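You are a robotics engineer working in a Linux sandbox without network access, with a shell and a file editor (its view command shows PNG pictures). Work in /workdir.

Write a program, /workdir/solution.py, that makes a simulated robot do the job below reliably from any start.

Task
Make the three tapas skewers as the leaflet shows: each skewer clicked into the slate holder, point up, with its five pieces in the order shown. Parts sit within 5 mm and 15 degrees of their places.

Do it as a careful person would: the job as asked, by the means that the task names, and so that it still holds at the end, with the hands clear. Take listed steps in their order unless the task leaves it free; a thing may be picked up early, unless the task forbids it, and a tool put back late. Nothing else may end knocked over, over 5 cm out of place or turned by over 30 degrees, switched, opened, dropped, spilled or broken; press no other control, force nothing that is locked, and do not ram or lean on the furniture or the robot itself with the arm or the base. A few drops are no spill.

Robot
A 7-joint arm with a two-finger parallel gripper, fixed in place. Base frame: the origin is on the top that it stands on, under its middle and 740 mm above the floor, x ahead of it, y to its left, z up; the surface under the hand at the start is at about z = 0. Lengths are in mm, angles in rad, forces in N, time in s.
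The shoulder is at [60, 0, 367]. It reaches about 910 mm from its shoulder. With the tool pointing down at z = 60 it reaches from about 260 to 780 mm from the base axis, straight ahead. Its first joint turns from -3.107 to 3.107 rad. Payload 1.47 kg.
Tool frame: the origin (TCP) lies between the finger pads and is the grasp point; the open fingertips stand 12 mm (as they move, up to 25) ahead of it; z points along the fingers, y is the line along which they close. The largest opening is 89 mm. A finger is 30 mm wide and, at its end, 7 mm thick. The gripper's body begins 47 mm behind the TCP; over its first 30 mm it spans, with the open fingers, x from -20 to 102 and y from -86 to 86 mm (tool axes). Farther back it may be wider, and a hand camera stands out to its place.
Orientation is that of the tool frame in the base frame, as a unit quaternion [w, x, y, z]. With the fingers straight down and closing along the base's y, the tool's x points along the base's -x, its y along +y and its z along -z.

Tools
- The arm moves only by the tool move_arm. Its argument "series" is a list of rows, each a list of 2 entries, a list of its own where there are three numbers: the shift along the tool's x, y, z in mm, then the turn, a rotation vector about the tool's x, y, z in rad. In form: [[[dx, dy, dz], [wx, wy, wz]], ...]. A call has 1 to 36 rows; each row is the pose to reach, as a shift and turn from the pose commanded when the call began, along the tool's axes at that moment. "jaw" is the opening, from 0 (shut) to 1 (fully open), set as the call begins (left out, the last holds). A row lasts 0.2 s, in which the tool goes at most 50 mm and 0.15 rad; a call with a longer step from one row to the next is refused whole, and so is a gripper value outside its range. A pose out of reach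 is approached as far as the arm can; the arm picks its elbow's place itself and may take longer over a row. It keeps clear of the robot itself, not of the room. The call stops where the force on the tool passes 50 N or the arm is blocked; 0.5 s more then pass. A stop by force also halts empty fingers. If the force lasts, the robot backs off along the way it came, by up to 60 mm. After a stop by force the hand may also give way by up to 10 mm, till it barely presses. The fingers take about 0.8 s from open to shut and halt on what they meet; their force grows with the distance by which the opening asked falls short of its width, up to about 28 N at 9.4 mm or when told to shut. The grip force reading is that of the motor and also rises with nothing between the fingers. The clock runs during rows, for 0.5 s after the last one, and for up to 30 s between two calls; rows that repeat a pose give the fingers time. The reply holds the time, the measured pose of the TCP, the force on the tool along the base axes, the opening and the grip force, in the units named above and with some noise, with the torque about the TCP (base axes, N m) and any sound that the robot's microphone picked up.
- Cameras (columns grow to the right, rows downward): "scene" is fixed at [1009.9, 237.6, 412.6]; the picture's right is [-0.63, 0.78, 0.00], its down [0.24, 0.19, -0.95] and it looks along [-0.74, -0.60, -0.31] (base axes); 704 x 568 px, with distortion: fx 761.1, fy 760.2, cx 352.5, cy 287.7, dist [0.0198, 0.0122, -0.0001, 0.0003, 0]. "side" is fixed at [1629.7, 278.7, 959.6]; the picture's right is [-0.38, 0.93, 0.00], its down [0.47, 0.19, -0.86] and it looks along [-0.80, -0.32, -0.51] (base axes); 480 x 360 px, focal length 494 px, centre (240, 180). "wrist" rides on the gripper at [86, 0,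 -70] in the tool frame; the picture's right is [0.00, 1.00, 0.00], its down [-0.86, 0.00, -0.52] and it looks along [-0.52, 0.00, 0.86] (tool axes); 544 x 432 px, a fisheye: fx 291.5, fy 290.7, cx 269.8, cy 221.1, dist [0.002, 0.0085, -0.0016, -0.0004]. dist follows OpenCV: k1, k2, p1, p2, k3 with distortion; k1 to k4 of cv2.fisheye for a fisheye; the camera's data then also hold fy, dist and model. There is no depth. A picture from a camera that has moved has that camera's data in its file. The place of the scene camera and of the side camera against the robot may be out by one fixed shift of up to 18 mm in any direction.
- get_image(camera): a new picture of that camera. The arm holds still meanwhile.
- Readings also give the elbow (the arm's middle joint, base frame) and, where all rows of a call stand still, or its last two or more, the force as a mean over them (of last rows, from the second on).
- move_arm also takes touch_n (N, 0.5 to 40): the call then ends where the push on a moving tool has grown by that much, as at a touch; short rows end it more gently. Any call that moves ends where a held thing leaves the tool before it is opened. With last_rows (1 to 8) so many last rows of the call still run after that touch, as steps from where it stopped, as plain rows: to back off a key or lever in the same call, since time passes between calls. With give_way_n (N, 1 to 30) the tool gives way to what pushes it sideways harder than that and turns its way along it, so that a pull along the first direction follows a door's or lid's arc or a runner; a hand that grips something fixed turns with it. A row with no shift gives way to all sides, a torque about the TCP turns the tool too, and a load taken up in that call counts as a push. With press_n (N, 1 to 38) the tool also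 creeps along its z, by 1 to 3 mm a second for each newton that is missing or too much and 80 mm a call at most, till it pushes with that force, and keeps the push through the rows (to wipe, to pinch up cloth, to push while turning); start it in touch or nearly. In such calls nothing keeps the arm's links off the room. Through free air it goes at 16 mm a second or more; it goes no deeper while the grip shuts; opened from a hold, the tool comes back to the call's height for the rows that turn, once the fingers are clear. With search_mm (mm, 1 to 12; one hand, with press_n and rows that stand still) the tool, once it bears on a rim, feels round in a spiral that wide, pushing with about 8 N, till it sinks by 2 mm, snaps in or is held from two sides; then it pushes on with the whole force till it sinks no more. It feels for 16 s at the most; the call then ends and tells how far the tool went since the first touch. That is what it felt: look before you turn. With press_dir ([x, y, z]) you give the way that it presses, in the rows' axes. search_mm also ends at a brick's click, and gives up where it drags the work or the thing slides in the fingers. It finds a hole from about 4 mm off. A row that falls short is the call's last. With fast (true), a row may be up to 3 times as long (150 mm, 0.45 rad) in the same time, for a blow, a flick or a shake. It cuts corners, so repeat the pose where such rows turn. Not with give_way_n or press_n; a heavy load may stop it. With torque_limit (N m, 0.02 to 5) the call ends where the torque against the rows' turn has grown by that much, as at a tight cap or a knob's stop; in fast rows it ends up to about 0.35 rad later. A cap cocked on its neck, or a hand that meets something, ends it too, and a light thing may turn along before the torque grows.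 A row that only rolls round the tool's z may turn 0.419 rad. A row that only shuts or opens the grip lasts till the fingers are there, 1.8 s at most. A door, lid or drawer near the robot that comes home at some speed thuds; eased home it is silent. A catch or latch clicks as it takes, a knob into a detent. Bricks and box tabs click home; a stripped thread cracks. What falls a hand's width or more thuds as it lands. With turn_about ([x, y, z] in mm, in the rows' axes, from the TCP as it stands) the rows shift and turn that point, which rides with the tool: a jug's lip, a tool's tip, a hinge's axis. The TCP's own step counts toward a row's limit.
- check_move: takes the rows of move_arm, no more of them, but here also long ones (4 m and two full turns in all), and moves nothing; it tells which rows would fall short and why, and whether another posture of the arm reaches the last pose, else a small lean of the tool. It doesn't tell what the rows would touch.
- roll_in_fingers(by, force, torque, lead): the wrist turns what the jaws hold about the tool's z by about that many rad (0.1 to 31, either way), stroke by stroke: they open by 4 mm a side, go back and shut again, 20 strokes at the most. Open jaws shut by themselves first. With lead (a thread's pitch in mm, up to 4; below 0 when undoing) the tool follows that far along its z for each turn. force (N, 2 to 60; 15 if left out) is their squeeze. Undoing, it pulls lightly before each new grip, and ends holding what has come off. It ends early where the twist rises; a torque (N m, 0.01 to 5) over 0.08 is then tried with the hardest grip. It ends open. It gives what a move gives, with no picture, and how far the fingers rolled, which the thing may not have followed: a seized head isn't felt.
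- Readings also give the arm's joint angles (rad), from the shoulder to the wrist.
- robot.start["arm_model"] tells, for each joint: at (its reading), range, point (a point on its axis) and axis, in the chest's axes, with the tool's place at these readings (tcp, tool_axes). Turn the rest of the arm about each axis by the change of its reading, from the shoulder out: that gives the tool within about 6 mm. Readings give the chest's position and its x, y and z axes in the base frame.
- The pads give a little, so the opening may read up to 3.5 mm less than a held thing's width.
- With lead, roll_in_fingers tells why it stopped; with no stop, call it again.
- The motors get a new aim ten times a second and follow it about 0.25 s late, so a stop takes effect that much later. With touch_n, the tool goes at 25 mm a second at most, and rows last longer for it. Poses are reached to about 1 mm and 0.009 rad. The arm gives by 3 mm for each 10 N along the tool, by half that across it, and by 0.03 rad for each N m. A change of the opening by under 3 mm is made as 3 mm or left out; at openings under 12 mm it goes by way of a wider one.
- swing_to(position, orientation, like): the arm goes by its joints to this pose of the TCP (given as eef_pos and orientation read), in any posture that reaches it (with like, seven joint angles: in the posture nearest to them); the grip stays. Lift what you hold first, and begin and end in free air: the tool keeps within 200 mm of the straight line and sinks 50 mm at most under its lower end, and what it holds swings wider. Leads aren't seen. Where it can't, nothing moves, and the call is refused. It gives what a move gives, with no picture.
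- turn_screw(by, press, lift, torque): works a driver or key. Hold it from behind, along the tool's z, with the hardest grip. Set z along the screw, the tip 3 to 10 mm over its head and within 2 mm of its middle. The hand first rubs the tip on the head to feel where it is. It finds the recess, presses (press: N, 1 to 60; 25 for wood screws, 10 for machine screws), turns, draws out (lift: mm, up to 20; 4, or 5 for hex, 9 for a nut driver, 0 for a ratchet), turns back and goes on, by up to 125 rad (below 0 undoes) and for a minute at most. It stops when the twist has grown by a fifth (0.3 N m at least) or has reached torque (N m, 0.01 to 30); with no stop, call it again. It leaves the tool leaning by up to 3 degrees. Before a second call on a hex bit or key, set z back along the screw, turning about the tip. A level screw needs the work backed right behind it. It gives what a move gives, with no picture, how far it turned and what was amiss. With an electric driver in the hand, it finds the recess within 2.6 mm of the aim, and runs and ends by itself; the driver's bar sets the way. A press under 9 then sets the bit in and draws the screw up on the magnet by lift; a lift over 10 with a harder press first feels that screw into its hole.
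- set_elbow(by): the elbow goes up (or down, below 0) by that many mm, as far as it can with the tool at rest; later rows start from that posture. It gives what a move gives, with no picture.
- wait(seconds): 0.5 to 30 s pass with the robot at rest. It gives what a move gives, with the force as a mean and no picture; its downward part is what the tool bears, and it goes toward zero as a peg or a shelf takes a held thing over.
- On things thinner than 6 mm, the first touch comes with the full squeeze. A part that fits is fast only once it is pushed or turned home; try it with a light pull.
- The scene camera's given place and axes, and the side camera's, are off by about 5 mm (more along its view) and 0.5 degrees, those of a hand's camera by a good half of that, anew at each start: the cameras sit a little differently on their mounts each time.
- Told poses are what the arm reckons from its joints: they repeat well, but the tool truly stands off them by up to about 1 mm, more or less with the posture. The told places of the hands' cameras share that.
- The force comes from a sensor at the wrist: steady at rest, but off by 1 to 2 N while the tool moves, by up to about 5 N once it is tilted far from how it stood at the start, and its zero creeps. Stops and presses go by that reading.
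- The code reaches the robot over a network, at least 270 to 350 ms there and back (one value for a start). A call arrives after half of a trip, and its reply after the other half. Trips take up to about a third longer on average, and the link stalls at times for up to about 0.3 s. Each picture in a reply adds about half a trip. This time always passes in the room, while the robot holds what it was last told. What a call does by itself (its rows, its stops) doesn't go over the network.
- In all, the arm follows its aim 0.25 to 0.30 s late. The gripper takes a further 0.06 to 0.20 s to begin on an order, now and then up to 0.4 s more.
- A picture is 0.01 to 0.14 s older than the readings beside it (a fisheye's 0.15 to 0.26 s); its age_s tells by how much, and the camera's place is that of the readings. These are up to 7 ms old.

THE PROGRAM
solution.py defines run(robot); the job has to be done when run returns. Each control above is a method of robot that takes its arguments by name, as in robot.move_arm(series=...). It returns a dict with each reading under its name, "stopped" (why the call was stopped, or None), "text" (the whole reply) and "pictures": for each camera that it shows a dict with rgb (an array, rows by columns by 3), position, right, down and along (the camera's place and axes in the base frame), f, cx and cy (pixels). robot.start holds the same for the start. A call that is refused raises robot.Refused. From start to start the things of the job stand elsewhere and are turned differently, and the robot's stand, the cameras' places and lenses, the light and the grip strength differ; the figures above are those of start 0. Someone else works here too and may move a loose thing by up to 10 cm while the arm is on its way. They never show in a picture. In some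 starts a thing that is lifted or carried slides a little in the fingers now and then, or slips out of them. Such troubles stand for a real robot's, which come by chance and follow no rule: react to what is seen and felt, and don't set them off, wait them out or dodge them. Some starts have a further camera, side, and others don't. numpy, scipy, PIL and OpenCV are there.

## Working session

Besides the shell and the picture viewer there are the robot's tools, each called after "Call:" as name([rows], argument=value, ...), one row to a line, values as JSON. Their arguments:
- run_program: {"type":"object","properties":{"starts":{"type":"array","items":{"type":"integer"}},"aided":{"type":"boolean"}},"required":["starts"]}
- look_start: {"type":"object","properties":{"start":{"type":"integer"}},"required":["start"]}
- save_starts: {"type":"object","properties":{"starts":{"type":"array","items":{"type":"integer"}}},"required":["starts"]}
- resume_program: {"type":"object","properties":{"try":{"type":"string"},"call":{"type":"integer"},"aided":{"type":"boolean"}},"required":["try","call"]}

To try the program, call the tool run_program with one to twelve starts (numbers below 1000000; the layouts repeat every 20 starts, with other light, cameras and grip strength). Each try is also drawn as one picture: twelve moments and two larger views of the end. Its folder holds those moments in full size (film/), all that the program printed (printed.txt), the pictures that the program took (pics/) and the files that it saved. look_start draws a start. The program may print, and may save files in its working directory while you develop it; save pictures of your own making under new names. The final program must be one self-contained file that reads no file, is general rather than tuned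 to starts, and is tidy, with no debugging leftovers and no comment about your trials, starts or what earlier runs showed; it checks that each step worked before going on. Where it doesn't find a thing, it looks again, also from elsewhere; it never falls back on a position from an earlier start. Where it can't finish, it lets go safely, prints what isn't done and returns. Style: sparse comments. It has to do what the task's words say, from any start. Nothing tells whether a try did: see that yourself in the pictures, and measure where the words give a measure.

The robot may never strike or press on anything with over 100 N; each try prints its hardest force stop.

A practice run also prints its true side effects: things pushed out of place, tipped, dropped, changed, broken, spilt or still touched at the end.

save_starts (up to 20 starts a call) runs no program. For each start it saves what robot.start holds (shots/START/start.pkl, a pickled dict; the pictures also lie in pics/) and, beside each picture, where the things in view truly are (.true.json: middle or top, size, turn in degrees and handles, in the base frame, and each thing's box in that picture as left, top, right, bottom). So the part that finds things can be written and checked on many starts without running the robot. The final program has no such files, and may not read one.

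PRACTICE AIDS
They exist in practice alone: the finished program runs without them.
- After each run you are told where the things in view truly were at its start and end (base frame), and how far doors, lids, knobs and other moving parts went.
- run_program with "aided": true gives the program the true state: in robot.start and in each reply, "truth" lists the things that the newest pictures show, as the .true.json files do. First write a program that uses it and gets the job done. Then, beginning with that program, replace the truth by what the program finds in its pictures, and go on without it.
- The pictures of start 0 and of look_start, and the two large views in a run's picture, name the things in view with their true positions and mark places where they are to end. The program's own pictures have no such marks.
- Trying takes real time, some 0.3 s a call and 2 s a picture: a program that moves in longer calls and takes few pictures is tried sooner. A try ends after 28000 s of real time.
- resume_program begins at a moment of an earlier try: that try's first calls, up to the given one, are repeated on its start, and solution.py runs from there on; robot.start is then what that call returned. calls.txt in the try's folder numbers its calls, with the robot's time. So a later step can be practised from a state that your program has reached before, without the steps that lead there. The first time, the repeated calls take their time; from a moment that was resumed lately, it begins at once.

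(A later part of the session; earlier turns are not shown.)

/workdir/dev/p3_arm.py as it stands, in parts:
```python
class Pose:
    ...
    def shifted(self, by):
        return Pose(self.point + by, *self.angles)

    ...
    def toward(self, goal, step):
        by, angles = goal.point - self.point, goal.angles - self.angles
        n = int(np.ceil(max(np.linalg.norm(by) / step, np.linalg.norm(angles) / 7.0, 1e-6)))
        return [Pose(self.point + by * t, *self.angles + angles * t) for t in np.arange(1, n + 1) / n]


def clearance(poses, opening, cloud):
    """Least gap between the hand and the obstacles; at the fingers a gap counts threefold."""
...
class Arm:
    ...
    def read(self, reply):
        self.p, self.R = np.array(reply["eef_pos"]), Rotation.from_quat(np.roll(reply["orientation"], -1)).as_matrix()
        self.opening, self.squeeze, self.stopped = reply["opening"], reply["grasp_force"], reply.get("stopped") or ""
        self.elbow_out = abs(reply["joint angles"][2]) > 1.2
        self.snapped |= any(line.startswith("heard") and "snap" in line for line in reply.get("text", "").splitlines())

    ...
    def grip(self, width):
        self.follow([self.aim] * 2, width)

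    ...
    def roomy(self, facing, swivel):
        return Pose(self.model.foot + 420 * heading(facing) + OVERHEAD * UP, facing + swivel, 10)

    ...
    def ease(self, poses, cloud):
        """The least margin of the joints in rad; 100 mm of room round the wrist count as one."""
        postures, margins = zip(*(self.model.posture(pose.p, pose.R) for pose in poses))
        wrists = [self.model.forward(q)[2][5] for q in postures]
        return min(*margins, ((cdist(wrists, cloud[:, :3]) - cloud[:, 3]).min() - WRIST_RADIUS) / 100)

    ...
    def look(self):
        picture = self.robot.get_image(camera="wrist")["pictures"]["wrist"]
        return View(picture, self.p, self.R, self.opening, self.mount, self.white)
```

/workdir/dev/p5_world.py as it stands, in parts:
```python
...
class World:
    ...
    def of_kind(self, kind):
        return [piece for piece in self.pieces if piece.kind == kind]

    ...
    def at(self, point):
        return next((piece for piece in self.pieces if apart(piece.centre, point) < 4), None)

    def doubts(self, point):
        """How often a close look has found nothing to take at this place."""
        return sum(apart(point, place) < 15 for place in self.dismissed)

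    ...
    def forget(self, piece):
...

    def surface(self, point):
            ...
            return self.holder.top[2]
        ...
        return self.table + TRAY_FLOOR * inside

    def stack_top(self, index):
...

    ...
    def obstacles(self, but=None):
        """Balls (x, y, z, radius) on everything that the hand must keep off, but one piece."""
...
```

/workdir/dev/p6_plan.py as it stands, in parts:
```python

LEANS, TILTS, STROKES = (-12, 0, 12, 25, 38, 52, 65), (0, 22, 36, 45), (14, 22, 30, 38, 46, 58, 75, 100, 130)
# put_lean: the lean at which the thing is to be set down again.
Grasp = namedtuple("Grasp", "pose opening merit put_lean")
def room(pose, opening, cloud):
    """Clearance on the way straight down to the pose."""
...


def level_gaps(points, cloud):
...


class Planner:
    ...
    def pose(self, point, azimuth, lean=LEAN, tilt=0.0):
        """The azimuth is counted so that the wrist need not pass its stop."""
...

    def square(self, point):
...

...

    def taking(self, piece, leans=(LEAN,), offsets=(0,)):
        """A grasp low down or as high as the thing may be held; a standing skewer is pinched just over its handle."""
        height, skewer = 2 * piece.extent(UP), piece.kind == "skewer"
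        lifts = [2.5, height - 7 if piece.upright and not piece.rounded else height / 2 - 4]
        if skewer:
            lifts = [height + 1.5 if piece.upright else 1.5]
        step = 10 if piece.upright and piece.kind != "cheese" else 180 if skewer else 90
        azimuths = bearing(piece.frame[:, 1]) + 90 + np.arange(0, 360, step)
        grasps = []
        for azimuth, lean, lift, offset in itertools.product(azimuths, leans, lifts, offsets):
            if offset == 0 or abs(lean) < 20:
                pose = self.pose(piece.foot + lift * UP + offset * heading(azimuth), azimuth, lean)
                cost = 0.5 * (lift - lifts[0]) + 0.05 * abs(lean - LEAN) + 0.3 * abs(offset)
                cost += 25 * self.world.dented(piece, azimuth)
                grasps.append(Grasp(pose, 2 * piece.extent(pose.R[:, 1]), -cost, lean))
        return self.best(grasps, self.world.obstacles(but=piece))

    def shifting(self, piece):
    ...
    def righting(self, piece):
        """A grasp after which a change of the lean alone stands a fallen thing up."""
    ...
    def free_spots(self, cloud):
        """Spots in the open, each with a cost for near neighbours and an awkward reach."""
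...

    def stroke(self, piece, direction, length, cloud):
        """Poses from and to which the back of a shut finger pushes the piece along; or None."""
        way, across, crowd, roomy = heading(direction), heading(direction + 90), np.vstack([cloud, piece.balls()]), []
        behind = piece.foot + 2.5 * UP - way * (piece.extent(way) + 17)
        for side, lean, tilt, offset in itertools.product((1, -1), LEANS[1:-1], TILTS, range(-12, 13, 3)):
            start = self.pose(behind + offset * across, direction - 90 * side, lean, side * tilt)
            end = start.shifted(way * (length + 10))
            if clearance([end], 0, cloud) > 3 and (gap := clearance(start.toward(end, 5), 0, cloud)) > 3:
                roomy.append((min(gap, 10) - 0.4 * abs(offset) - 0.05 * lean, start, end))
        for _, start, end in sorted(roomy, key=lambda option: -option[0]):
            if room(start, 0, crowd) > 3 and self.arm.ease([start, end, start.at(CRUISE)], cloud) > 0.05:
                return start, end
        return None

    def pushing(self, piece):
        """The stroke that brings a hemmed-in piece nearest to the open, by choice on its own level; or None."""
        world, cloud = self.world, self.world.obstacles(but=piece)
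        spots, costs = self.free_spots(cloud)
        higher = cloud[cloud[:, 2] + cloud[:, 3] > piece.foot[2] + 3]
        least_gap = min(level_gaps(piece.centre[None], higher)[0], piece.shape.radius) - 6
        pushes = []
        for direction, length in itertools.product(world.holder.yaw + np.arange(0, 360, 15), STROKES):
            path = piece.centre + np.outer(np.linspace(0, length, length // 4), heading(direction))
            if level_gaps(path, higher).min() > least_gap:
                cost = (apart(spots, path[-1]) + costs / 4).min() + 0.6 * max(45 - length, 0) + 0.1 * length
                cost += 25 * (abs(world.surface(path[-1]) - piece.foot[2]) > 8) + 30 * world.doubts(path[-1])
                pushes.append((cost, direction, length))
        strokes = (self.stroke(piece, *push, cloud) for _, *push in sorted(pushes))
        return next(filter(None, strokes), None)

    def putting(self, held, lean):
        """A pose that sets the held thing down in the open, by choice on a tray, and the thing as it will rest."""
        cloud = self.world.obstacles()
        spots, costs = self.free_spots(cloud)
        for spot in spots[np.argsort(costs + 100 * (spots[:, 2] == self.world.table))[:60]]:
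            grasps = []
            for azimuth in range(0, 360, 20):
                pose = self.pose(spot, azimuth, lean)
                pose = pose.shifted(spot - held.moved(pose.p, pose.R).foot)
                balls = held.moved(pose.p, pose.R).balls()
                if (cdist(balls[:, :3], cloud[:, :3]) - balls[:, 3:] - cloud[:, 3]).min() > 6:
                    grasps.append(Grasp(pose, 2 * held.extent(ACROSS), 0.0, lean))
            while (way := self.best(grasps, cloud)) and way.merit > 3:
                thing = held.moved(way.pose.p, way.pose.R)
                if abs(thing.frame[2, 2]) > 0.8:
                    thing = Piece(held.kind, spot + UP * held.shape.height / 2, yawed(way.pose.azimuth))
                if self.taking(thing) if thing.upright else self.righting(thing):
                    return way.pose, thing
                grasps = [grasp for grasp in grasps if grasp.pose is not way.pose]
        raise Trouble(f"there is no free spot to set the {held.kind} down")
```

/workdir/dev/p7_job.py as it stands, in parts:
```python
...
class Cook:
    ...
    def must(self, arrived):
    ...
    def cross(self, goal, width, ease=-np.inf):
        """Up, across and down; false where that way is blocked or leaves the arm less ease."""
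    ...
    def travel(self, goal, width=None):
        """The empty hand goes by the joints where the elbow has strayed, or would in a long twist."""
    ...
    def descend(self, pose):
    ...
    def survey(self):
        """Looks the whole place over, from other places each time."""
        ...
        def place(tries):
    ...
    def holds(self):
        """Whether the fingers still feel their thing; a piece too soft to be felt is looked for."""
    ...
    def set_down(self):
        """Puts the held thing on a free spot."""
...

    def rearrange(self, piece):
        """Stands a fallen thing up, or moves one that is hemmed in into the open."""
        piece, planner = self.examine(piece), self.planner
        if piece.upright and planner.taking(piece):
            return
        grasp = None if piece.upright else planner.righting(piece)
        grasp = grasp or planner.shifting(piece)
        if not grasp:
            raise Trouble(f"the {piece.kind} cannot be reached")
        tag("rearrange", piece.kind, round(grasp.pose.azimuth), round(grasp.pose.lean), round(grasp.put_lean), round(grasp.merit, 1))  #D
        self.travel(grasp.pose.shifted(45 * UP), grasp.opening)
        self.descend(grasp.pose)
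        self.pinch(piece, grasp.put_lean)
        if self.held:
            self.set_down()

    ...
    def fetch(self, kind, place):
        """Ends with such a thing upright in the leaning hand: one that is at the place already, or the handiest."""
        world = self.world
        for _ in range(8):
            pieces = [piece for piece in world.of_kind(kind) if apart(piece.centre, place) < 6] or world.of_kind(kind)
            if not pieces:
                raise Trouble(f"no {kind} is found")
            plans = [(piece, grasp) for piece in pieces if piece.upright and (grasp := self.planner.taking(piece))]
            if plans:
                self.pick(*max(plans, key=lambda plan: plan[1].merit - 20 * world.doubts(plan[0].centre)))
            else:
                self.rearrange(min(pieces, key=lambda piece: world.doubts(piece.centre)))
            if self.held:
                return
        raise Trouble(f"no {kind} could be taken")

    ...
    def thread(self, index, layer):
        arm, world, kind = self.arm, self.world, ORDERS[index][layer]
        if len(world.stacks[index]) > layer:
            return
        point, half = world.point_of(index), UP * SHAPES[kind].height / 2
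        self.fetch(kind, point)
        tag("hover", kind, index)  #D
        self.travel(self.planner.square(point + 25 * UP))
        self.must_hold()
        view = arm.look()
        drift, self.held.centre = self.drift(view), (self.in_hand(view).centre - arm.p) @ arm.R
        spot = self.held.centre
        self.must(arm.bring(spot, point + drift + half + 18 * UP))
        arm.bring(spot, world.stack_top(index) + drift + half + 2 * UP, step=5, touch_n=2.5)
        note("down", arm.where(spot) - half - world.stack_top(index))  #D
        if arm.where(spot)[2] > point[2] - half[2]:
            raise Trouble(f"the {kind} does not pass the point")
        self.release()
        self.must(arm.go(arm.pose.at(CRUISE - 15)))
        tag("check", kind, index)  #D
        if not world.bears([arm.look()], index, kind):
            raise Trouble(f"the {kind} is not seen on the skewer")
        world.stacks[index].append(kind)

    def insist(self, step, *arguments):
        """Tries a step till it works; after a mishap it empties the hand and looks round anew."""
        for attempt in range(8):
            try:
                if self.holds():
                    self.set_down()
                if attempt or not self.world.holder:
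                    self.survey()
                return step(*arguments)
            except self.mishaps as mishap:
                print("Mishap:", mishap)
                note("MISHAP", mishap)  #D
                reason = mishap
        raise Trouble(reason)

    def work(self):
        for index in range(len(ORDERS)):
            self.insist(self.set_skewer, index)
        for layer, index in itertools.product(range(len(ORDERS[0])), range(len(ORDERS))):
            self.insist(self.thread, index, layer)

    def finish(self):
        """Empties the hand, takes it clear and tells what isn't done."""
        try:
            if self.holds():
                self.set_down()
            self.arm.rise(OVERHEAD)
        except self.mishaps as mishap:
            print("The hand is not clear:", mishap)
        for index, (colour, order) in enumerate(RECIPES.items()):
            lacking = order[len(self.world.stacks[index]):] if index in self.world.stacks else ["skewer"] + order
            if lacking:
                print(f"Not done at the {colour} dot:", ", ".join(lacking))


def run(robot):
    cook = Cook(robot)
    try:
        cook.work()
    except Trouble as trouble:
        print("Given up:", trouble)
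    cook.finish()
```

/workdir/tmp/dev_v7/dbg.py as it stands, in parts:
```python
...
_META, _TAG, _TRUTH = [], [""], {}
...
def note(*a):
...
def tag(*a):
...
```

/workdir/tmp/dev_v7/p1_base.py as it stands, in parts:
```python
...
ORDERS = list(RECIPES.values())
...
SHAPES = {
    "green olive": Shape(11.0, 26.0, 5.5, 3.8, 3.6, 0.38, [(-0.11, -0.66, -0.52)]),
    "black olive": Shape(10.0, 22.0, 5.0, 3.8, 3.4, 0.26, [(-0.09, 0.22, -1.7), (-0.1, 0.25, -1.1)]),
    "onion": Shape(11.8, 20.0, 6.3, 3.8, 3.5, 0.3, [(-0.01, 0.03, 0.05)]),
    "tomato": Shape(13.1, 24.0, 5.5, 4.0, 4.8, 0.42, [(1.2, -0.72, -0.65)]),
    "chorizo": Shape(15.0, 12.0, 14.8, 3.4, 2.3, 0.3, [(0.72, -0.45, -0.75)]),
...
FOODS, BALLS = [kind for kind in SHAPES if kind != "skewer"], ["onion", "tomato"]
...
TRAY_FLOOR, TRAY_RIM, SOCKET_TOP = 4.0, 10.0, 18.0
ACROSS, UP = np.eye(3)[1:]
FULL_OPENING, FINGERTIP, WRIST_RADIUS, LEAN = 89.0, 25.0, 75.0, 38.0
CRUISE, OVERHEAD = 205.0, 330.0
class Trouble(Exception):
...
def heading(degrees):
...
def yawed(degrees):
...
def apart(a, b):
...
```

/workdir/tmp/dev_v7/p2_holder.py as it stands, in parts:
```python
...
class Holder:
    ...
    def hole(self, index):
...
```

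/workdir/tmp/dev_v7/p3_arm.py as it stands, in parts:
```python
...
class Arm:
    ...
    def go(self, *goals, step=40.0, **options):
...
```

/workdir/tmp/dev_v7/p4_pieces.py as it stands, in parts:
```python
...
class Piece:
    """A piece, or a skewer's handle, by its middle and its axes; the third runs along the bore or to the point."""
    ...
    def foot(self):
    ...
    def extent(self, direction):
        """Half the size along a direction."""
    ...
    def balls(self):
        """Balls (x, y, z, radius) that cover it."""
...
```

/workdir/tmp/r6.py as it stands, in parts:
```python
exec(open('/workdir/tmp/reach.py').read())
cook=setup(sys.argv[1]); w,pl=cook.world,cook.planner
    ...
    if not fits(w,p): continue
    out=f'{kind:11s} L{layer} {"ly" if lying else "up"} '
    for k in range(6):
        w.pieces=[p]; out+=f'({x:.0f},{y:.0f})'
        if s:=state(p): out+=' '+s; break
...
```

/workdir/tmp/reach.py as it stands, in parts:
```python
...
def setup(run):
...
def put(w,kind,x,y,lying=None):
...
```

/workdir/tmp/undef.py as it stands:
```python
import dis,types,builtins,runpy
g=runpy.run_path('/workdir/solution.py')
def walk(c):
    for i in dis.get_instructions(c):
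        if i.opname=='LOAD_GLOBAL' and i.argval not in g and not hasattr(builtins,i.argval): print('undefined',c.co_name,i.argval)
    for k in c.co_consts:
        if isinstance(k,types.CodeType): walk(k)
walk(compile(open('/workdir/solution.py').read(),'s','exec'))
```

```bash
cd /workdir && python - <<'E'
def sub(f,a,b):
    s=open(f).read(); assert s.count(a)==1,(f,a,s.count(a)); open(f,'w').write(s.replace(a,b))
f='dev/p6_plan.py'
sub(f,'''        behind = piece.foot + 2.5 * UP - way * (piece.extent(way) + 17)
        for side, lean, tilt, offset in itertools.product((1, -1), LEANS[1:-1], TILTS, range(-12, 13, 3)):
            start = self.pose(behind + offset * across, direction - 90 * side, lean, side * tilt)
            end = start.shifted(way * (length + 10))
            if clearance([end], 0, cloud) > 3 and (gap := clearance(start.toward(end, 5), 0, cloud)) > 3:
                roomy.append((min(gap, 10) - 0.4 * abs(offset) - 0.05 * lean, start, end))
        for _, start, end in sorted(roomy, key=lambda option: -option[0]):
            if room(start, 0, crowd) > 3 and self.arm.ease([start, end, start.at(CRUISE)], cloud) > 0.05:
                return start, end
        return None
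''','''        for side, lean, (tilt, lead) in itertools.product((1, -1), LEANS[1:-1], LEADS.items()):
            middle = self.pose(piece.foot + 2.5 * UP, direction - 90 * side, lean, side * tilt)
            middle = middle.shifted(-way * (piece.extent(way) + lead + 7))
            for offset in sorted(range(-widest, widest + 1, 3), key=abs):
                start = middle.shifted(offset * across)
                end = start.shifted(way * (length + 7))
                if clearance([end, start], 0, cloud) > 3 and (gap := clearance(start.toward(end, 5), 0, cloud)) > 3:
                    roomy.append((min(gap, 10) - 0.4 * abs(offset) - 0.05 * lean, start, end))
                    break
        for _, start, end in sorted(roomy, key=lambda option: -option[0]):
            if room(start, 0, crowd) > 3 and self.arm.ease([start, end, start.at(CRUISE)], cloud) > 0.05:
                return start, end
        return None
''')
sub(f,'''def stroke(self, piece, direction, length, cloud):''','''def stroke(self, piece, direction, length, widest, cloud):''')
sub(f,'''        pushes = []
        for direction, length in''','''        row, pushes = np.linspace(world.holder.hole(0), world.holder.hole(2), 15), []
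        for direction, length in''')
sub(f,'''                pushes.append((cost, direction, length))
''','''                cost += 3 * max(26 - apart(row, path[-1]).min(), 0)
                pushes += [(cost, direction, length, 12), (cost + 60, direction, length, 21)]
''')
sub(f,'''LEANS, TILTS, STROKES = (-12, 0, 12, 25, 38, 52, 65), (0, 22, 36, 45), (14, 22, 30, 38, 46, 58, 75, 100, 130)
''','''LEANS, STROKES = (-12, 0, 12, 25, 38, 52, 65), (14, 22, 30, 38, 46, 58, 75, 100, 130)
# How far the back of a shut finger stands ahead of the pinch point, by the hand's tilt.
LEADS = {-22: 17, 0: 13, 22: 7, 36: 7, 45: 7}
''')
sub(f,'''        way, across, crowd, roomy = heading(direction), heading(direction + 90), np.vstack([cloud, piece.balls()]), []
''','''        way, across, crowd, roomy = heading(direction), heading(direction + 90), np.vstack([cloud, piece.balls()]), []
''')
sub(f,'''        strokes = (self.stroke(piece, *push, cloud) for''','''        cloud = cloud[apart(cloud[:, :3], piece.centre) < 420]
        strokes = (self.stroke(piece, *push, cloud) for''') if 0 else None
E
cat > tmp/r7.py <<'E'
exec(open('/workdir/tmp/reach.py').read())
cook=setup(sys.argv[1]); w,pl=cook.world,cook.planner
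rng=np.random.default_rng(1)
def state(p): return 'T' if p.upright and pl.taking(p) else 'R' if not p.upright and pl.righting(p) else 's' if pl.shifting(p) else None
for kind,layer,lying,x,y in eval(sys.argv[2]):
    w.stacks={i:ORDERS[i][:layer+(i<1)] for i in range(3)}; w.dismissed=[]; r=SHAPES[kind].radius; t=time.time()
    p=put(w,kind,x,y,lying)
    out=f'{kind:11s} L{layer} {"ly" if lying else "up"} '
    for k in range(6):
        w.pieces=[p]; out+=f'({x:.0f},{y:.0f})'
        if s:=state(p): out+=' '+s; break
        w.dismissed.append(p.centre)
        s=pl.pushing(p)
        if not s: out+=' STUCK'; break
        by=s[1].point-s[0].point; L=np.linalg.norm(by); c=p.centre+by/L*(L-7)+[*rng.normal(0,2,2),0]
        out+=' [%d %d %d o%d]'%(*s[0].angles,round(np.cross(by/L,s[0].point-p.centre)[2]))
        on=w.surface(p.centre)>18
        if on and w.surface(c)<18: c=c+by/L*15
        x,y,_=(c-w.holder.top)@yawed(w.holder.yaw)
        if abs(x)<110 and (45<abs(y)<45+r or not on and abs(y)<45): y=np.sign(y)*(45+r)
        p=put(w,kind,x,y,lying and lying+rng.normal(0,30))
    else: out+=' LONG'
    print(out,round(time.time()-t),flush=True)
E
export OMP_NUM_THREADS=1 OPENBLAS_NUM_THREADS=1
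(timeout 560 python tmp/r7.py 045_start110 "[('gherkin',2,None,27,-14),('onion',1,50,33,35),('black olive',3,None,-34,-6),('cheese',1,None,-50,37),('green olive',2,40,0,58),('green olive',3,100,0,-58),('black olive',3,None,-16,11)]" > tmp/r2a.txt & timeout 560 python tmp/r7.py 045_start115 "[('black olive',4,None,-41,-7),('tomato',4,30,31,-14),('black olive',4,None,-14,-12),('green olive',2,40,0,58),('tomato',2,60,-35,5),('green olive',3,10,40,10)]" > tmp/r2b.txt; wait); cat tmp/r2a.txt tmp/r2b.txt
```

```text
gherkin     L2 up (27,-14) [-180 0 -36 o-9](28,26) [-90 52 -36 o-9](-18,23) [-90 52 -45 o-12](-38,24) [0 0 45 o-3](-39,70) s 163
onion       L1 ly (33,35) R 0
black olive L3 up (-34,-6) [-180 0 -36 o3](-33,33) [-75 12 36 o12](-12,39) [-90 0 45 o9](25,39) s 89
cheese      L1 up (-50,37) [-90 0 45 o9](24,38) [-135 52 22 o-12](-19,81) T 30
green olive L2 ly (0,58) [-105 52 -22 o-12](-31,65) [89 0 45 o-9](-77,68) [-75 0 36 o6](-54,72) [89 0 45 o-3](-100,72) s 70
green olive L3 ly (0,-58) R 0
black olive L4 up (-41,-7) [134 12 -36 o-12](-25,10) [164 0 45 o-9](-30,-14) [-135 0 -45 o12](-49,8) [-120 52 0 o21](-17,-9) [-150 0 -36 o21](-28,10) [-45 38 -45 o-12] LONG 555
```

```bash
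cd /workdir && python - <<'E'
f='dev/p6_plan.py'
s=open(f).read()
a=s.index('    def stroke(self'); b=s.index('    def putting(self')
s=s[:a]+'''    def behind(self, piece, direction, cloud):
        """Poses with the back of a shut finger behind the piece, the most squarely placed first."""
        way, across, crowd, poses = heading(direction), heading(direction + 90), np.vstack([cloud, piece.balls()]), []
        for side, lean, (tilt, lead) in itertools.product((1, -1), LEANS[1:-1], LEADS.items()):
            point = piece.foot + 2.5 * UP - way * (piece.extent(way) + lead + 7)
            middle = self.pose(point, direction - 90 * side, lean, side * tilt)
            beside = [(abs(offset) + lean / 8, middle.shifted(offset * across)) for offset in range(-15, 16, 3)]
            beside = [(cost, pose) for cost, pose in beside if room(pose, 0, crowd) > 3]
            if beside and self.arm.ease([middle, middle.at(CRUISE)], cloud) > 0.05:
                poses += beside
        return [pose for _, pose in sorted(poses, key=lambda option: option[0])]

    def shoves(self, piece, cloud):
        """Ways (direction, length, the piece afterward) in which it may slide, the nearest to the open first."""
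        world, (spots, costs) = self.world, self.free_spots(cloud)
        higher = cloud[cloud[:, 2] + cloud[:, 3] > piece.foot[2] + 3]
        least_gap = min(level_gaps(piece.centre[None], higher)[0], piece.shape.radius) - 6
        row, shoves = np.linspace(world.holder.hole(0), world.holder.hole(2), 15), []
        for direction, length in itertools.product(world.holder.yaw + np.arange(0, 360, 15), STROKES):
            path = piece.centre + np.outer(np.linspace(0, length, length // 4), heading(direction))
            fall = world.surface(piece.centre) - world.surface(path[-1])
            end = path[-1] + fall * (heading(direction) / 2 - UP)
            if level_gaps(path, higher).min() > least_gap:
                cost = (apart(spots, end) + costs / 4).min() + 0.6 * max(45 - length, 0) + 0.1 * length + abs(fall)
                cost += 30 * world.doubts(end) + 3 * max(26 - apart(row, end).min(), 0)
                shoves.append((cost, direction, length, Piece(piece.kind, end, piece.frame)))
        return [shove for _, *shove in sorted(shoves, key=lambda shove: shove[0])]

    def pushing(self, piece):
        """Start and end of a stroke that pushes a hemmed-in piece within reach, or else toward it; or None."""
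        cloud, starts, strokes = self.world.obstacles(but=piece), {}, []
        for direction, length, after in self.shoves(piece, cloud):
            if direction not in starts:
                starts[direction] = self.behind(piece, direction, cloud)
            for start in starts[direction]:
                end = start.shifted(heading(direction) * (length + 7))
                if clearance(end.toward(start, 5) + [end], 0, cloud) > 3 and self.arm.ease([end], cloud) > 0.05:
                    strokes.append((start, end))
                    if self.shifting(after, but=piece):
                        return start, end
                    break
            if len(strokes) == 20:
                break
        return strokes[0] if strokes else None

'''+s[b:]
def sub(a,b):
    global s
    assert s.count(a)==1,a; s=s.replace(a,b)
sub("def taking(self, piece, leans=(LEAN,), offsets=(0,)):","def taking(self, piece, leans=(LEAN,), offsets=(0,)):")
sub("if self.shifting(after, but=piece):","if self.shifting(after):")
open(f,'w').write(s)
E
sed -i 's/        s=pl.pushing(p)/        w.forget(p); s=pl.pushing(p)/' tmp/r6.py tmp/r7.py
export OMP_NUM_THREADS=1 OPENBLAS_NUM_THREADS=1
(timeout 400 python tmp/r7.py 045_start110 "[('gherkin',2,None,27,-14),('onion',1,50,33,35),('black olive',3,None,-34,-6),('cheese',1,None,-50,37),('green olive',2,40,0,58),('green olive',3,100,0,-58),('black olive',3,None,-16,11)]" > tmp/r2a.txt & timeout 400 python tmp/r7.py 045_start115 "[('green olive',2,40,0,58),('tomato',2,60,-35,5),('green olive',3,10,40,10),('tomato',4,30,31,-14),('black olive',4,None,-41,-7),('black olive',4,None,-14,-12)]" > tmp/r2b.txt; wait); cat tmp/r2a.txt tmp/r2b.txt
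```

```text
gherkin     L2 up (27,-14) [-180 0 -36 o-6](28,26) [-90 12 -45 o-9](-18,23) [-90 52 -45 o-12](-38,24) [0 0 45 o-3](-39,70) s 200
onion       L1 ly (33,35) R 0
black olive L3 up (-34,-6) [-180 0 -36 o3](-33,33) [-75 12 45 o15](26,55) [-90 52 -36 o-9](-22,55) [-195 25 22 o0](-26,55) [-165 52 22 o6](-23,55) [-90 38 -45 o-15] LONG 176
cheese      L1 up (-50,37) [-60 12 45 o15](13,73) [104 12 22 o6](72,90) s 16
green olive L2 ly (0,58) [104 0 22 o15](97,86) R 4
tomato      L2 ly (-35,5) [-180 0 36 o0](-38,-31) R 9
green olive L3 ly (40,10) [-15 12 -45 o-6](31,-18) [104 38 0 o-15](53,-12) [44 12 36 o15](25,14) [14 0 -45 o6](36,-22) [89 12 0 o-15](179,-23) R 127
tomato      L4 ly (31,-14) [-30 0 36 o-9](41,8) [14 0 -45 o-6](42,-17) [74 12 36 o12](20,-11) [-15 0 36 o-12](27,0) [-150 52 45 o12](43,-18) [-180 0 -36 o6] LONG 139
```

```bash
cd /workdir && python - <<'E'
def sub(f,a,b):
    s=open(f).read(); assert s.count(a)==1,(f,a,s.count(a)); open(f,'w').write(s.replace(a,b))
f='dev/p7_job.py'
sub(f,'''    def rearrange(self, piece):''','''    def push(self, piece):
        """Pushes a piece that no pinch reaches toward the open."""
        arm = self.arm
        self.world.forget(piece)
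        if stroke := self.planner.pushing(piece):
            start, end = stroke
            tag("push", piece.kind, start.point, start.angles, end.point - start.point)  #D
            self.travel(start.shifted(45 * UP), 0)
            self.descend(start)
            arm.go(end, step=5, touch_n=4)
            arm.look()  #D
            self.must(arm.go(start, step=10))

    def rearrange(self, piece):''')
sub(f,'''        if not grasp:
            raise Trouble(f"the {piece.kind} cannot be reached")''','''        if not grasp:
            self.world.dismissed.append(piece.centre)
            if piece.kind in FOODS:
                self.push(piece)
            raise Trouble(f"the {piece.kind} is hemmed in")''')
sub(f,'''        """Ends with such a thing upright in the leaning hand: one that is at the place already, or the handiest."""''',
'''        """Ends with such a thing upright in the leaning hand; one on the holder goes first, while there is room."""''')
sub(f,'''            pieces = [piece for piece in world.of_kind(kind) if apart(piece.centre, place) < 6] or world.of_kind(kind)
''','''            pieces = world.of_kind(kind)
            strays = [piece for piece in pieces if piece.foot[2] > SOCKET_TOP and not world.doubts(piece.centre)]
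            pieces = [piece for piece in pieces if apart(piece.centre, place) < 6] or strays or pieces
''')
sub(f,'''        if len(world.stacks[index]) > layer:''','''        if len(world.stacks[index]) != layer:''')
s=open(f).read()
a=s.index('    def insist('); b=s.index('    def finish(')
s=s[:a]+'''    def insist(self, step, *arguments):
        """Tries a step till it works; after a mishap it empties the hand and looks round anew."""
        for attempt in range(10):
            try:
                if self.holds():
                    self.set_down()
                if attempt or not self.world.holder:
                    self.survey()
                step(*arguments)
                return True
            except self.mishaps as mishap:
                print("Mishap:", mishap)
                note("MISHAP", mishap)  #D
        return False

    def work(self):
        if all(self.insist(self.set_skewer, index) for index in range(len(ORDERS))):
            for layer, index in itertools.product(range(len(ORDERS[0])), range(len(ORDERS))):
                self.insist(self.thread, index, layer)

'''+s[b:]
a=s.index('def run(robot)')
s=s[:a]+'''def run(robot):
    cook = Cook(robot)
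    cook.work()
    cook.finish()
'''
open(f,'w').write(s)
E
cat > dev/e15.py <<'E'


KN = {'gherkin chunk': 'gherkin', 'pearl onion': 'onion', 'cherry tomato': 'tomato', 'black olive': 'black olive', 'green olive': 'green olive', 'chorizo slice': 'chorizo', 'cheese cube': 'cheese'}
_thread, _survey, _todo = Cook.thread, Cook.survey, {}


def _loose(self):
    h = self.world.holder
    for t in _TRUTH.get("now") or []:
        c = (np.array(t["centre"]) - h.top) @ yawed(h.yaw)
        if t["name"] in KN and abs(c[0]) < 150 and abs(c[1]) < 100 and c[2] < 20:
            note("TRUE", t["name"], np.array(t["centre"]), c.round(), t["tilt"], t["yaw"])


def _drop(self, index, layer):
    arm, world = self.arm, self.world
    if not _todo:
        rng = np.random.default_rng(int(arm.white[0] * 10))
        _todo.update({(rng.integers(3), k): (rng.choice([-1, 1]), rng.uniform(-8, 8)) for k in (0, 1, 2, 3)})
        _todo[None] = None
    if (index, layer) in _todo and len(world.stacks[index]) == layer:
        side, y = _todo.pop((index, layer))
        kind = ORDERS[index][layer]
        self.fetch(kind, np.zeros(3))
        self.travel(self.planner.square(world.holder.place(35 * side, y, 170)))
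        top = max(world.stack_top(i)[2] for i in range(3))
        arm.go(arm.pose.at(top + 6), step=5, touch_n=2.5)
        arm.grip(arm.opening + 6)
        self.held = None
        tag("DROPPED", kind, index, layer)
        raise Trouble("test drop " + kind)
    return _thread(self, index, layer)


def _look_round(self):
    _survey(self)
    _loose(self)


Cook.thread, Cook.survey = _drop, _look_round
E
./build.sh dev dev/e15.py; python tmp/undef.py
```

```text
1620 solution.py
```

Call:
run_program(starts=[10,4], aided=true)

```text
start 10: the program ran to its end; ended at 2855 s after 1243 calls; force stops 0; side effects: none; picture: runs/046_start10/film.png
truly, at the start (base frame, mm): slate skewer holder middle [175.0, -280.0, 16.0], turned 180.0 degrees; gherkin chunk middle [68.0, -400.0, 8.0], turned -73.0 degrees; pearl onion middle [371.0, -172.0, 14.0], turned 180.0 degrees; cherry tomato middle [1.0, -332.0, 16.0], turned -102.0 degrees; black olive middle [373.0, -235.0, 15.0], turned 180.0 degrees; green olive middle [195.0, -419.0, 13.0], turned 11.0 degrees; chorizo slice middle [-23.0, -245.0, 10.0], turned 180.0 degrees; cheese cube middle [-29.0, -180.0, 12.0], turned 180.0 degrees; green olive middle [445.0, -300.0, 17.0], turned -163.0 degrees; cheese cube middle [-97.0, -180.0, 12.0], turned -163.0 degrees; cherry tomato middle [-90.0, -380.0, 16.0], turned -163.0 degrees; chorizo slice middle [-91.0, -245.0, 10.0], turned -163.0 degrees; pearl onion middle [439.0, -172.0, 14.0], turned -163.0 degrees; gherkin chunk middle [-89.0, -315.0, 12.0], turned -163.0 degrees; green olive middle [509.0, -300.0, 17.0], turned -146.0 degrees; black olive middle [447.0, -235.0, 15.0], turned -163.0 degrees
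truly, at the end (base frame, mm): slate skewer holder middle [175.0, -280.0, 16.0], turned 180.0 degrees; gherkin chunk middle [104.0, -281.0, 94.0], turned 33.0 degrees; pearl onion middle [106.0, -281.0, 76.0], turned 22.0 degrees; cherry tomato middle [1.0, -332.0, 16.0], turned -102.0 degrees; black olive middle [244.0, -280.0, 125.0], turned 180.0 degrees; green olive middle [104.0, -280.0, 115.0], turned 130.0 degrees; chorizo slice middle [174.0, -280.0, 60.0], turned -82.0 degrees; cheese cube middle [176.0, -280.0, 74.0], turned -179.0 degrees; green olive middle [133.0, -273.0, 45.0], turned -166.0 degrees; cheese cube middle [155.0, -263.0, 42.0], turned -173.0 degrees; cherry tomato middle [245.0, -280.0, 102.0], turned -121.0 degrees; chorizo slice middle [104.0, -280.0, 60.0], turned -82.0 degrees; pearl onion middle [245.0, -281.0, 80.0], turned -158.0 degrees; gherkin chunk middle [244.0, -280.0, 62.0], turned -57.0 degrees; green olive middle [175.0, -279.0, 95.0], turned -150.0 degrees; black olive middle [105.0, -279.0, 139.0], turned -158.0 degrees
Mishap: test drop gherkin
Mishap: the gherkin is hemmed in
Mishap: stopped in row 7: the force on the tool changed by as much as was asked
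Mishap: stopped in row 7: the force on the tool changed by as much as was asked
Mishap: stopped in row 7: the force on the tool changed by as much as was asked
Mishap: stopped in row 7: the force on the tool changed by as much as was asked
Mishap: stopped in row 7: the force on the tool changed by as much as was asked
Mishap: stopped in row 7: the force on the tool changed by as much as was asked
Mishap: test drop onion
Mishap: the onion is hemmed in
Mishap: the onion is hemmed in
Mishap: test drop green olive
Mishap: test drop cheese
Mishap: the cheese is hemmed in
Mishap: the cheese is hemmed in
Mishap: a pose is out of reach
Mishap: no cheese is found
Mishap: a pose is out of reach
Mishap: a pose is out of reach
Mishap: no cheese is found
Mishap: a pose is out of reach
Mishap: a pose is out of reach
Mishap: a pose is out of reach
Mishap: a pose is out of reach
Mishap: the green olive is hemmed in
Mishap: the green olive is hemmed in
Mishap: the green olive is hemmed in
Mishap: the green olive is hemmed in
Mishap: the green olive is hemmed in
Mishap: the green olive is hemmed in
Mishap: the green olive is hemmed in
Mishap: the green olive is hemmed in
Mishap: the green olive is hemmed in
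Mishap: the green olive is hemmed in
Not done at the red dot: green olive
Not done at the yellow dot: cheese, tomato

start 4: the program ran to its end; ended at 2798 s after 1155 calls; force stops 0; side effects: none; picture: runs/046_start4/film.png
truly, at the start (base frame, mm): slate skewer holder middle [275.0, -280.0, 16.0], turned 180.0 degrees; gherkin chunk middle [160.0, -372.0, 8.0], turned -130.0 degrees; pearl onion middle [471.0, -172.0, 14.0], turned 180.0 degrees; cherry tomato middle [61.0, -410.0, 16.0], turned 13.0 degrees; black olive middle [473.0, -235.0, 15.0], turned 180.0 degrees; green olive middle [266.0, -392.0, 13.0], turned -125.0 degrees; chorizo slice middle [77.0, -245.0, 10.0], turned 180.0 degrees; cheese cube middle [71.0, -180.0, 12.0], turned 180.0 degrees; green olive middle [545.0, -300.0, 17.0], turned -163.0 degrees; cheese cube middle [3.0, -180.0, 12.0], turned -163.0 degrees; cherry tomato middle [10.0, -380.0, 16.0], turned -163.0 degrees; chorizo slice middle [9.0, -245.0, 10.0], turned -163.0 degrees; pearl onion middle [539.0, -172.0, 14.0], turned -163.0 degrees; gherkin chunk middle [11.0, -315.0, 12.0], turned -163.0 degrees; green olive middle [609.0, -300.0, 17.0], turned -146.0 degrees; black olive middle [547.0, -235.0, 15.0], turned -163.0 degrees
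truly, at the end (base frame, mm): slate skewer holder middle [275.0, -280.0, 16.0], turned 180.0 degrees; gherkin chunk middle [346.0, -280.0, 62.0], turned -82.0 degrees; pearl onion middle [345.0, -280.0, 80.0], turned -180.0 degrees; cherry tomato middle [61.0, -410.0, 16.0], turned 13.0 degrees; black olive middle [345.0, -280.0, 125.0], turned 180.0 degrees; green olive middle [328.0, -283.0, 43.0], turned 28.0 degrees; chorizo slice middle [276.0, -281.0, 60.0], turned -129.0 degrees; cheese cube middle [346.0, -262.0, 40.0], turned -157.0 degrees; green olive middle [205.0, -280.0, 115.0], turned 42.0 degrees; cheese cube middle [276.0, -280.0, 74.0], turned -179.0 degrees; cherry tomato middle [345.0, -280.0, 102.0], turned -144.0 degrees; chorizo slice middle [206.0, -281.0, 60.0], turned -94.0 degrees; pearl onion middle [205.0, -280.0, 76.0], turned -157.0 degrees; gherkin chunk middle [205.0, -279.0, 94.0], turned -108.0 degrees; green olive middle [276.0, -279.0, 95.0], turned -137.0 degrees; black olive middle [205.0, -279.0, 139.0], turned -158.0 degrees
Mishap: test drop gherkin
Mishap: the gherkin is hemmed in
Mishap: test drop cheese
Mishap: a pose is out of reach
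Mishap: test drop green olive
Mishap: the cheese is hemmed in
Mishap: the cheese is hemmed in
Mishap: the cheese is hemmed in
Mishap: the cheese is hemmed in
Mishap: the cheese is hemmed in
Mishap: the cheese is hemmed in
Mishap: the cheese is hemmed in
Mishap: the onion is hemmed in
Mishap: no cheese is found
Mishap: the onion is hemmed in
Mishap: test drop green olive
Mishap: the green olive is hemmed in
Mishap: the green olive is hemmed in
Mishap: the green olive is hemmed in
Mishap: the green olive is hemmed in
Mishap: the green olive is not where it seemed to be
Mishap: the green olive is hemmed in
Mishap: no green olive is found
Mishap: the cheese is hemmed in
Mishap: the green olive is not where it seemed to be
Mishap: no green olive is found
Mishap: no green olive is found
Mishap: no green olive is found
Not done at the red dot: green olive
Not done at the yellow dot: cheese, tomato
```

```bash
cd /workdir && cp tmp/final_v7.py solution.py; for r in runs/046*; do echo == $r; grep -E "^(MISHAP|TRUE|## push|## DROPPED|## rearrange|## aside)" $r/log.txt | cut -c1-150; done
```

```text
== runs/046_start10
## DROPPED gherkin 0 0
MISHAP test drop gherkin
TRUE gherkin chunk [ 213. -276.   40.] [38.  5.  7.] 0 -72.0
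## push gherkin [ 225.4 -254.3   35.3] [149.9   0.   45. ] [-22.6 -38.9   0. ]
MISHAP the gherkin is hemmed in
TRUE gherkin chunk [ 197. -306.   40.] [ 22. -25.   8.] 0 -54.0
MISHAP stopped in row 7: the force on the tool changed by as much as was asked
TRUE gherkin chunk [ 197. -306.   40.] [ 23. -25.   7.] 0 -54.0
MISHAP stopped in row 7: the force on the tool changed by as much as was asked
TRUE gherkin chunk [ 197. -306.   40.] [ 23. -25.   7.] 0 -54.0
MISHAP stopped in row 7: the force on the tool changed by as much as was asked
TRUE gherkin chunk [ 197. -306.   40.] [ 23. -25.   8.] 0 -54.0
MISHAP stopped in row 7: the force on the tool changed by as much as was asked
TRUE gherkin chunk [ 197. -306.   40.] [ 23. -25.   7.] 0 -54.0
MISHAP stopped in row 7: the force on the tool changed by as much as was asked
TRUE gherkin chunk [ 197. -306.   40.] [ 23. -25.   7.] 0 -54.0
MISHAP stopped in row 7: the force on the tool changed by as much as was asked
TRUE gherkin chunk [ 197. -306.   40.] [ 22. -25.   8.] 0 -54.0
## DROPPED onion 0 1
MISHAP test drop onion
TRUE pearl onion [ 143. -281.   42.] [-32.  -0.  10.] 0 -170.0
## push onion [ 142.4 -307.1   34.3] [-180.1    0.   -36. ] [ 0.1 37.   0. ]
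MISHAP the onion is hemmed in
TRUE pearl onion [ 142. -255.   42.] [-33.  26.  10.] 0 -158.0
## push onion [ 141.1 -281.1   34.6] [-0.1  0.  45. ] [ 0. 21.  0.]
MISHAP the onion is hemmed in
TRUE pearl onion [ 142. -246.   42.] [-33.  35.   9.] 0 -157.0
## rearrange onion -139 52 52 -15.9
## aside onion [ 374.6 -313.    14.6] 40 52
## DROPPED green olive 1 2
MISHAP test drop green olive
TRUE green olive [ 140. -285.   45.] [-35.  -4.  13.] 0 -157.0
## DROPPED cheese 1 3
MISHAP test drop cheese
TRUE green olive [ 140. -285.   45.] [-35.  -4.  13.] 0 -157.0
TRUE cheese cube [ 210. -258.   42.] [35. 23. 10.] 90 180.0
## push cheese [ 233.6 -244.    33.2] [-90.1  12.  -36. ] [-53.    0.1   0. ]
MISHAP the cheese is hemmed in
TRUE green olive [ 140. -285.   45.] [-35.  -4.  13.] 0 -157.0
TRUE cheese cube [ 169. -262.   42.] [-6. 19. 10.] 90 -172.0
## push cheese [ 193.5 -247.9   37.5] [-90.1  52.  -45. ] [-45.    0.1   0. ]
MISHAP the cheese is hemmed in
TRUE green olive [ 140. -285.   45.] [-35.  -4.  13.] 0 -157.0
TRUE cheese cube [ 157. -271.   42.] [-18.  10.  10.] 90 -159.0
MISHAP a pose is out of reach
TRUE green olive [ 140. -285.   45.] [-35.  -4.  13.] 0 -157.0
TRUE cheese cube [ 157. -271.   42.] [-18.  10.  10.] 90 -159.0
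MISHAP no cheese is found
TRUE green olive [ 140. -285.   45.] [-35.  -4.  12.] 0 -157.0
TRUE cheese cube [ 157. -271.   42.] [-18.  10.   9.] 90 -159.0
MISHAP a pose is out of reach
TRUE green olive [ 140. -285.   45.] [-35.  -4.  12.] 0 -157.0
TRUE cheese cube [ 157. -271.   42.] [-18.  10.   9.] 90 -159.0
MISHAP a pose is out of reach
TRUE green olive [ 140. -285.   45.] [-35.  -4.  13.] 0 -157.0
TRUE cheese cube [ 157. -271.   42.] [-18.  10.  10.] 90 -159.0
MISHAP no cheese is found
TRUE green olive [ 140. -285.   45.] [-35.  -4.  12.] 0 -157.0
TRUE cheese cube [ 157. -271.   42.] [-18.  10.   9.] 90 -159.0
MISHAP a pose is out of reach
TRUE green olive [ 140. -285.   45.] [-34.  -4.  13.] 0 -157.0
TRUE cheese cube [ 157. -271.   42.] [-17.  10.  10.] 90 -159.0
MISHAP a pose is out of reach
MISHAP a pose is out of reach
MISHAP a pose is out of reach
TRUE green olive [ 140. -285.   45.] [-35.  -5.  13.] 0 -157.0
TRUE cheese cube [ 157. -271.   42.] [-18.   9.  10.] 90 -159.0
## push green olive [ 151.8 -307.7   35. ] [-150.1    0.   -45. ] [-14.5  25.1   0. ]
MISHAP the green olive is hemmed in
TRUE green olive [ 133. -270.   45.] [-42.  11.  12.] 0 -172.0
TRUE cheese cube [ 155. -263.   42.] [-20.  18.   9.] 90 -173.0
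## push green olive [ 131.7 -240.4   35.1] [-210.2   25.    45. ] [-10.6 -18.2   0. ]
MISHAP the green olive is hemmed in
TRUE green olive [ 133. -273.   45.] [-42.   8.  13.] 0 -166.0
TRUE cheese cube [ 155. -263.   42.] [-20.  18.  10.] 90 -173.0
MISHAP the green olive is hemmed in
TRUE green olive [ 133. -273.   45.] [-42.   8.  12.] 0 -166.0
TRUE cheese cube [ 155. -263.   42.] [-20.  18.   9.] 90 -173.0
MISHAP the green olive is hemmed in
TRUE green olive [ 133. -273.   45.] [-41.   8.  12.] 0 -166.0
TRUE cheese cube [ 155. -263.   42.] [-20.  18.   9.] 90 -173.0
MISHAP the green olive is hemmed in
TRUE green olive [ 133. -273.   45.] [-42.   8.  13.] 0 -166.0
TRUE cheese cube [ 155. -263.   42.] [-20.  18.  10.] 90 -173.0
MISHAP the green olive is hemmed in
TRUE green olive [ 133. -273.   45.] [-41.   8.  13.] 0 -166.0
TRUE cheese cube [ 155. -263.   42.] [-19.  18.  10.] 90 -173.0
MISHAP the green olive is hemmed in
TRUE green olive [ 133. -273.   45.] [-42.   8.  12.] 0 -166.0
TRUE cheese cube [ 155. -263.   42.] [-20.  18.   9.] 90 -173.0
MISHAP the green olive is hemmed in
TRUE green olive [ 133. -273.   45.] [-42.   8.  12.] 0 -166.0
TRUE cheese cube [ 155. -263.   42.] [-20.  18.   9.] 90 -173.0
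MISHAP the green olive is hemmed in
TRUE green olive [ 133. -273.   45.] [-42.   8.  12.] 0 -166.0
TRUE cheese cube [ 155. -263.   42.] [-20.  18.   9.] 90 -173.0
MISHAP the green olive is hemmed in
== runs/046_start4
TRUE gherkin chunk [ 160. -372.    8.] [-115.  -92.  -25.] 0 -130.0
## DROPPED gherkin 0 0
MISHAP test drop gherkin
TRUE gherkin chunk [ 240. -276.   40.] [-35.   4.   7.] 0 -67.0
## push gherkin [ 253.2 -254.    35.3] [149.9   0.   45. ] [-22.5 -39.    0. ]
MISHAP the gherkin is hemmed in
TRUE gherkin chunk [ 224. -306.   40.] [-51. -26.   8.] 0 -53.0
## DROPPED cheese 1 1
MISHAP test drop cheese
TRUE cheese cube [ 310. -282.   40.] [35. -2.  8.] 0 175.0
## push cheese [ 310.1 -257.7   34.7] [-180.    0.   45.] [ -0. -45.   0.]
MISHAP a pose is out of reach
TRUE cheese cube [ 310. -282.   40.] [35. -2.  7.] 0 175.0
## DROPPED green olive 1 2
MISHAP test drop green olive
TRUE cheese cube [ 310. -282.   40.] [35. -2.  7.] 0 175.0
TRUE green olive [ 240. -273.   45.] [-35.   7.  12.] 0 -154.0
## push cheese [ 318.7 -255.9   35.2] [-30.  12. -45.] [-14.5 -25.1   0. ]
MISHAP the cheese is hemmed in
TRUE cheese cube [ 304. -296.   40.] [ 29. -16.   8.] 0 159.0
TRUE green olive [ 240. -273.   45.] [-35.   7.  13.] 0 -154.0
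## push cheese [ 299.1 -322.3   34.9] [-30.  12.  45.] [18.5 32.   0. ]
MISHAP the cheese is hemmed in
TRUE cheese cube [ 317. -272.   40.] [42.  8.  7.] 0 147.0
TRUE green olive [ 240. -273.   45.] [-35.   7.  12.] 0 -154.0
## push cheese [ 318.4 -245.6   35. ] [-15.  12. -45.] [ -9.6 -35.7   0. ]
MISHAP the cheese is hemmed in
TRUE cheese cube [ 315. -295.   40.] [ 40. -15.   8.] 0 174.0
TRUE green olive [ 240. -273.   45.] [-35.   7.  13.] 0 -154.0
## push cheese [ 326.4 -321.3   35. ] [29.9 12.  36. ] [-18.5  32.1   0. ]
MISHAP the cheese is hemmed in
TRUE cheese cube [ 303. -276.   40.] [28.  4.  8.] 0 -158.0
TRUE green olive [ 240. -273.   45.] [-35.   7.  13.] 0 -154.0
## push cheese [ 299.6 -306.7   34.9] [-30.1   0.   45. ] [14.5 25.1  0. ]
MISHAP the cheese is hemmed in
TRUE cheese cube [ 311. -260.   40.] [36. 20.  8.] 0 -148.0
TRUE green olive [ 240. -273.   45.] [-35.   7.  13.] 0 -154.0
## push cheese [ 273.4 -245.6   34.9] [-90.1  52.  -22. ] [137.   -0.1   0. ]
MISHAP the cheese is hemmed in
TRUE cheese cube [ 326. -264.   40.] [51. 16.  8.] 0 -158.0
TRUE green olive [ 240. -273.   45.] [-35.   7.  13.] 0 -154.0
## push cheese [ 288.1 -259.    34.9] [-75.  52. -22.] [132.3  35.6   0. ]
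MISHAP the cheese is hemmed in
TRUE cheese cube [ 337. -264.   40.] [62. 16.  7.] 0 -161.0
TRUE green olive [ 240. -273.   45.] [-35.   7.  12.] 0 -154.0
MISHAP the onion is hemmed in
TRUE cheese cube [ 337. -264.   40.] [62. 16.  7.] 0 -161.0
TRUE green olive [ 240. -273.   45.] [-35.   7.  12.] 0 -154.0
MISHAP no cheese is found
TRUE cheese cube [ 337. -264.   40.] [62. 16.  7.] 0 -161.0
TRUE green olive [ 240. -273.   45.] [-35.   7.  12.] 0 -154.0
MISHAP the onion is hemmed in
## DROPPED green olive 2 3
MISHAP test drop green olive
TRUE green olive [ 245. -303.   43.] [-30. -23.  11.] 90 52.0
TRUE cheese cube [ 337. -264.   40.] [62. 16.  8.] 0 -161.0
TRUE green olive [ 240. -273.   45.] [-35.   7.  13.] 0 -154.0
## push green olive [ 213.1 -317.5   34.8] [90. 12.  0.] [137.   0.   0.]
MISHAP the green olive is hemmed in
TRUE green olive [ 298. -297.   43.] [ 23. -17.  11.] 90 14.0
TRUE cheese cube [ 337. -264.   40.] [62. 16.  8.] 0 -161.0
TRUE green olive [ 240. -273.   45.] [-35.   7.  13.] 0 -154.0
## push green olive [ 240.2 -298.2   35. ] [-180.    0.  -45.] [-0. 37.  0.]
MISHAP the green olive is hemmed in
TRUE green olive [ 298. -297.   43.] [ 23. -17.  10.] 90 14.0
TRUE cheese cube [ 337. -264.   40.] [62. 16.  7.] 0 -161.0
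TRUE green olive [ 241. -247.   45.] [-34.  33.  12.] 0 -157.0
## push green olive [ 286.5 -322.2   35.1] [-45.   0.  45.] [31.8 31.8  0. ]
MISHAP the green olive is hemmed in
TRUE green olive [ 320. -272.   43.] [45.  8. 10.] 90 33.0
TRUE cheese cube [ 339. -263.   40.] [64. 17.  7.] 0 -161.0
## push green olive [ 305.9 -249.    34.8] [-150.   38.   45.] [ 14.5 -25.1   0. ]
MISHAP the green olive is hemmed in
TRUE green olive [ 328. -285.   43.] [53. -5. 10.] 90 26.0
TRUE cheese cube [ 340. -264.   40.] [65. 16.  7.] 0 -156.0
MISHAP the green olive is not where it seemed to be
TRUE green olive [ 328. -285.   43.] [53. -5. 11.] 90 26.0
TRUE cheese cube [ 340. -264.   40.] [65. 16.  8.] 0 -156.0
## push green olive [ 304.5 -301.6   34.5] [-30.1   0.   45. ] [10.5 18.2  0. ]
MISHAP the green olive is hemmed in
TRUE green olive [ 328. -283.   43.] [53. -3. 10.] 90 28.0
TRUE cheese cube [ 341. -262.   40.] [66. 18.  7.] 0 -153.0
MISHAP no green olive is found
TRUE green olive [ 328. -283.   43.] [53. -3. 10.] 90 28.0
TRUE cheese cube [ 341. -262.   40.] [66. 18.  7.] 0 -153.0
## push cheese [ 303.1 -256.5   35.1] [-75.  52. -22.] [132.4  35.4   0. ]
MISHAP the cheese is hemmed in
TRUE green olive [ 328. -283.   43.] [53. -3. 11.] 90 28.0
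TRUE cheese cube [ 346. -262.   40.] [71. 18.  8.] 0 -157.0
MISHAP the green olive is not where it seemed to be
TRUE green olive [ 328. -283.   43.] [53. -3. 10.] 90 28.0
TRUE cheese cube [ 346. -262.   40.] [71. 18.  7.] 0 -157.0
MISHAP no green olive is found
TRUE green olive [ 328. -283.   43.] [53. -3. 10.] 90 28.0
TRUE cheese cube [ 346. -262.   40.] [71. 18.  7.] 0 -157.0
MISHAP no green olive is found
TRUE green olive [ 328. -283.   43.] [53. -3. 11.] 90 28.0
TRUE cheese cube [ 346. -262.   40.] [71. 18.  8.] 0 -157.0
MISHAP no green olive is found
```

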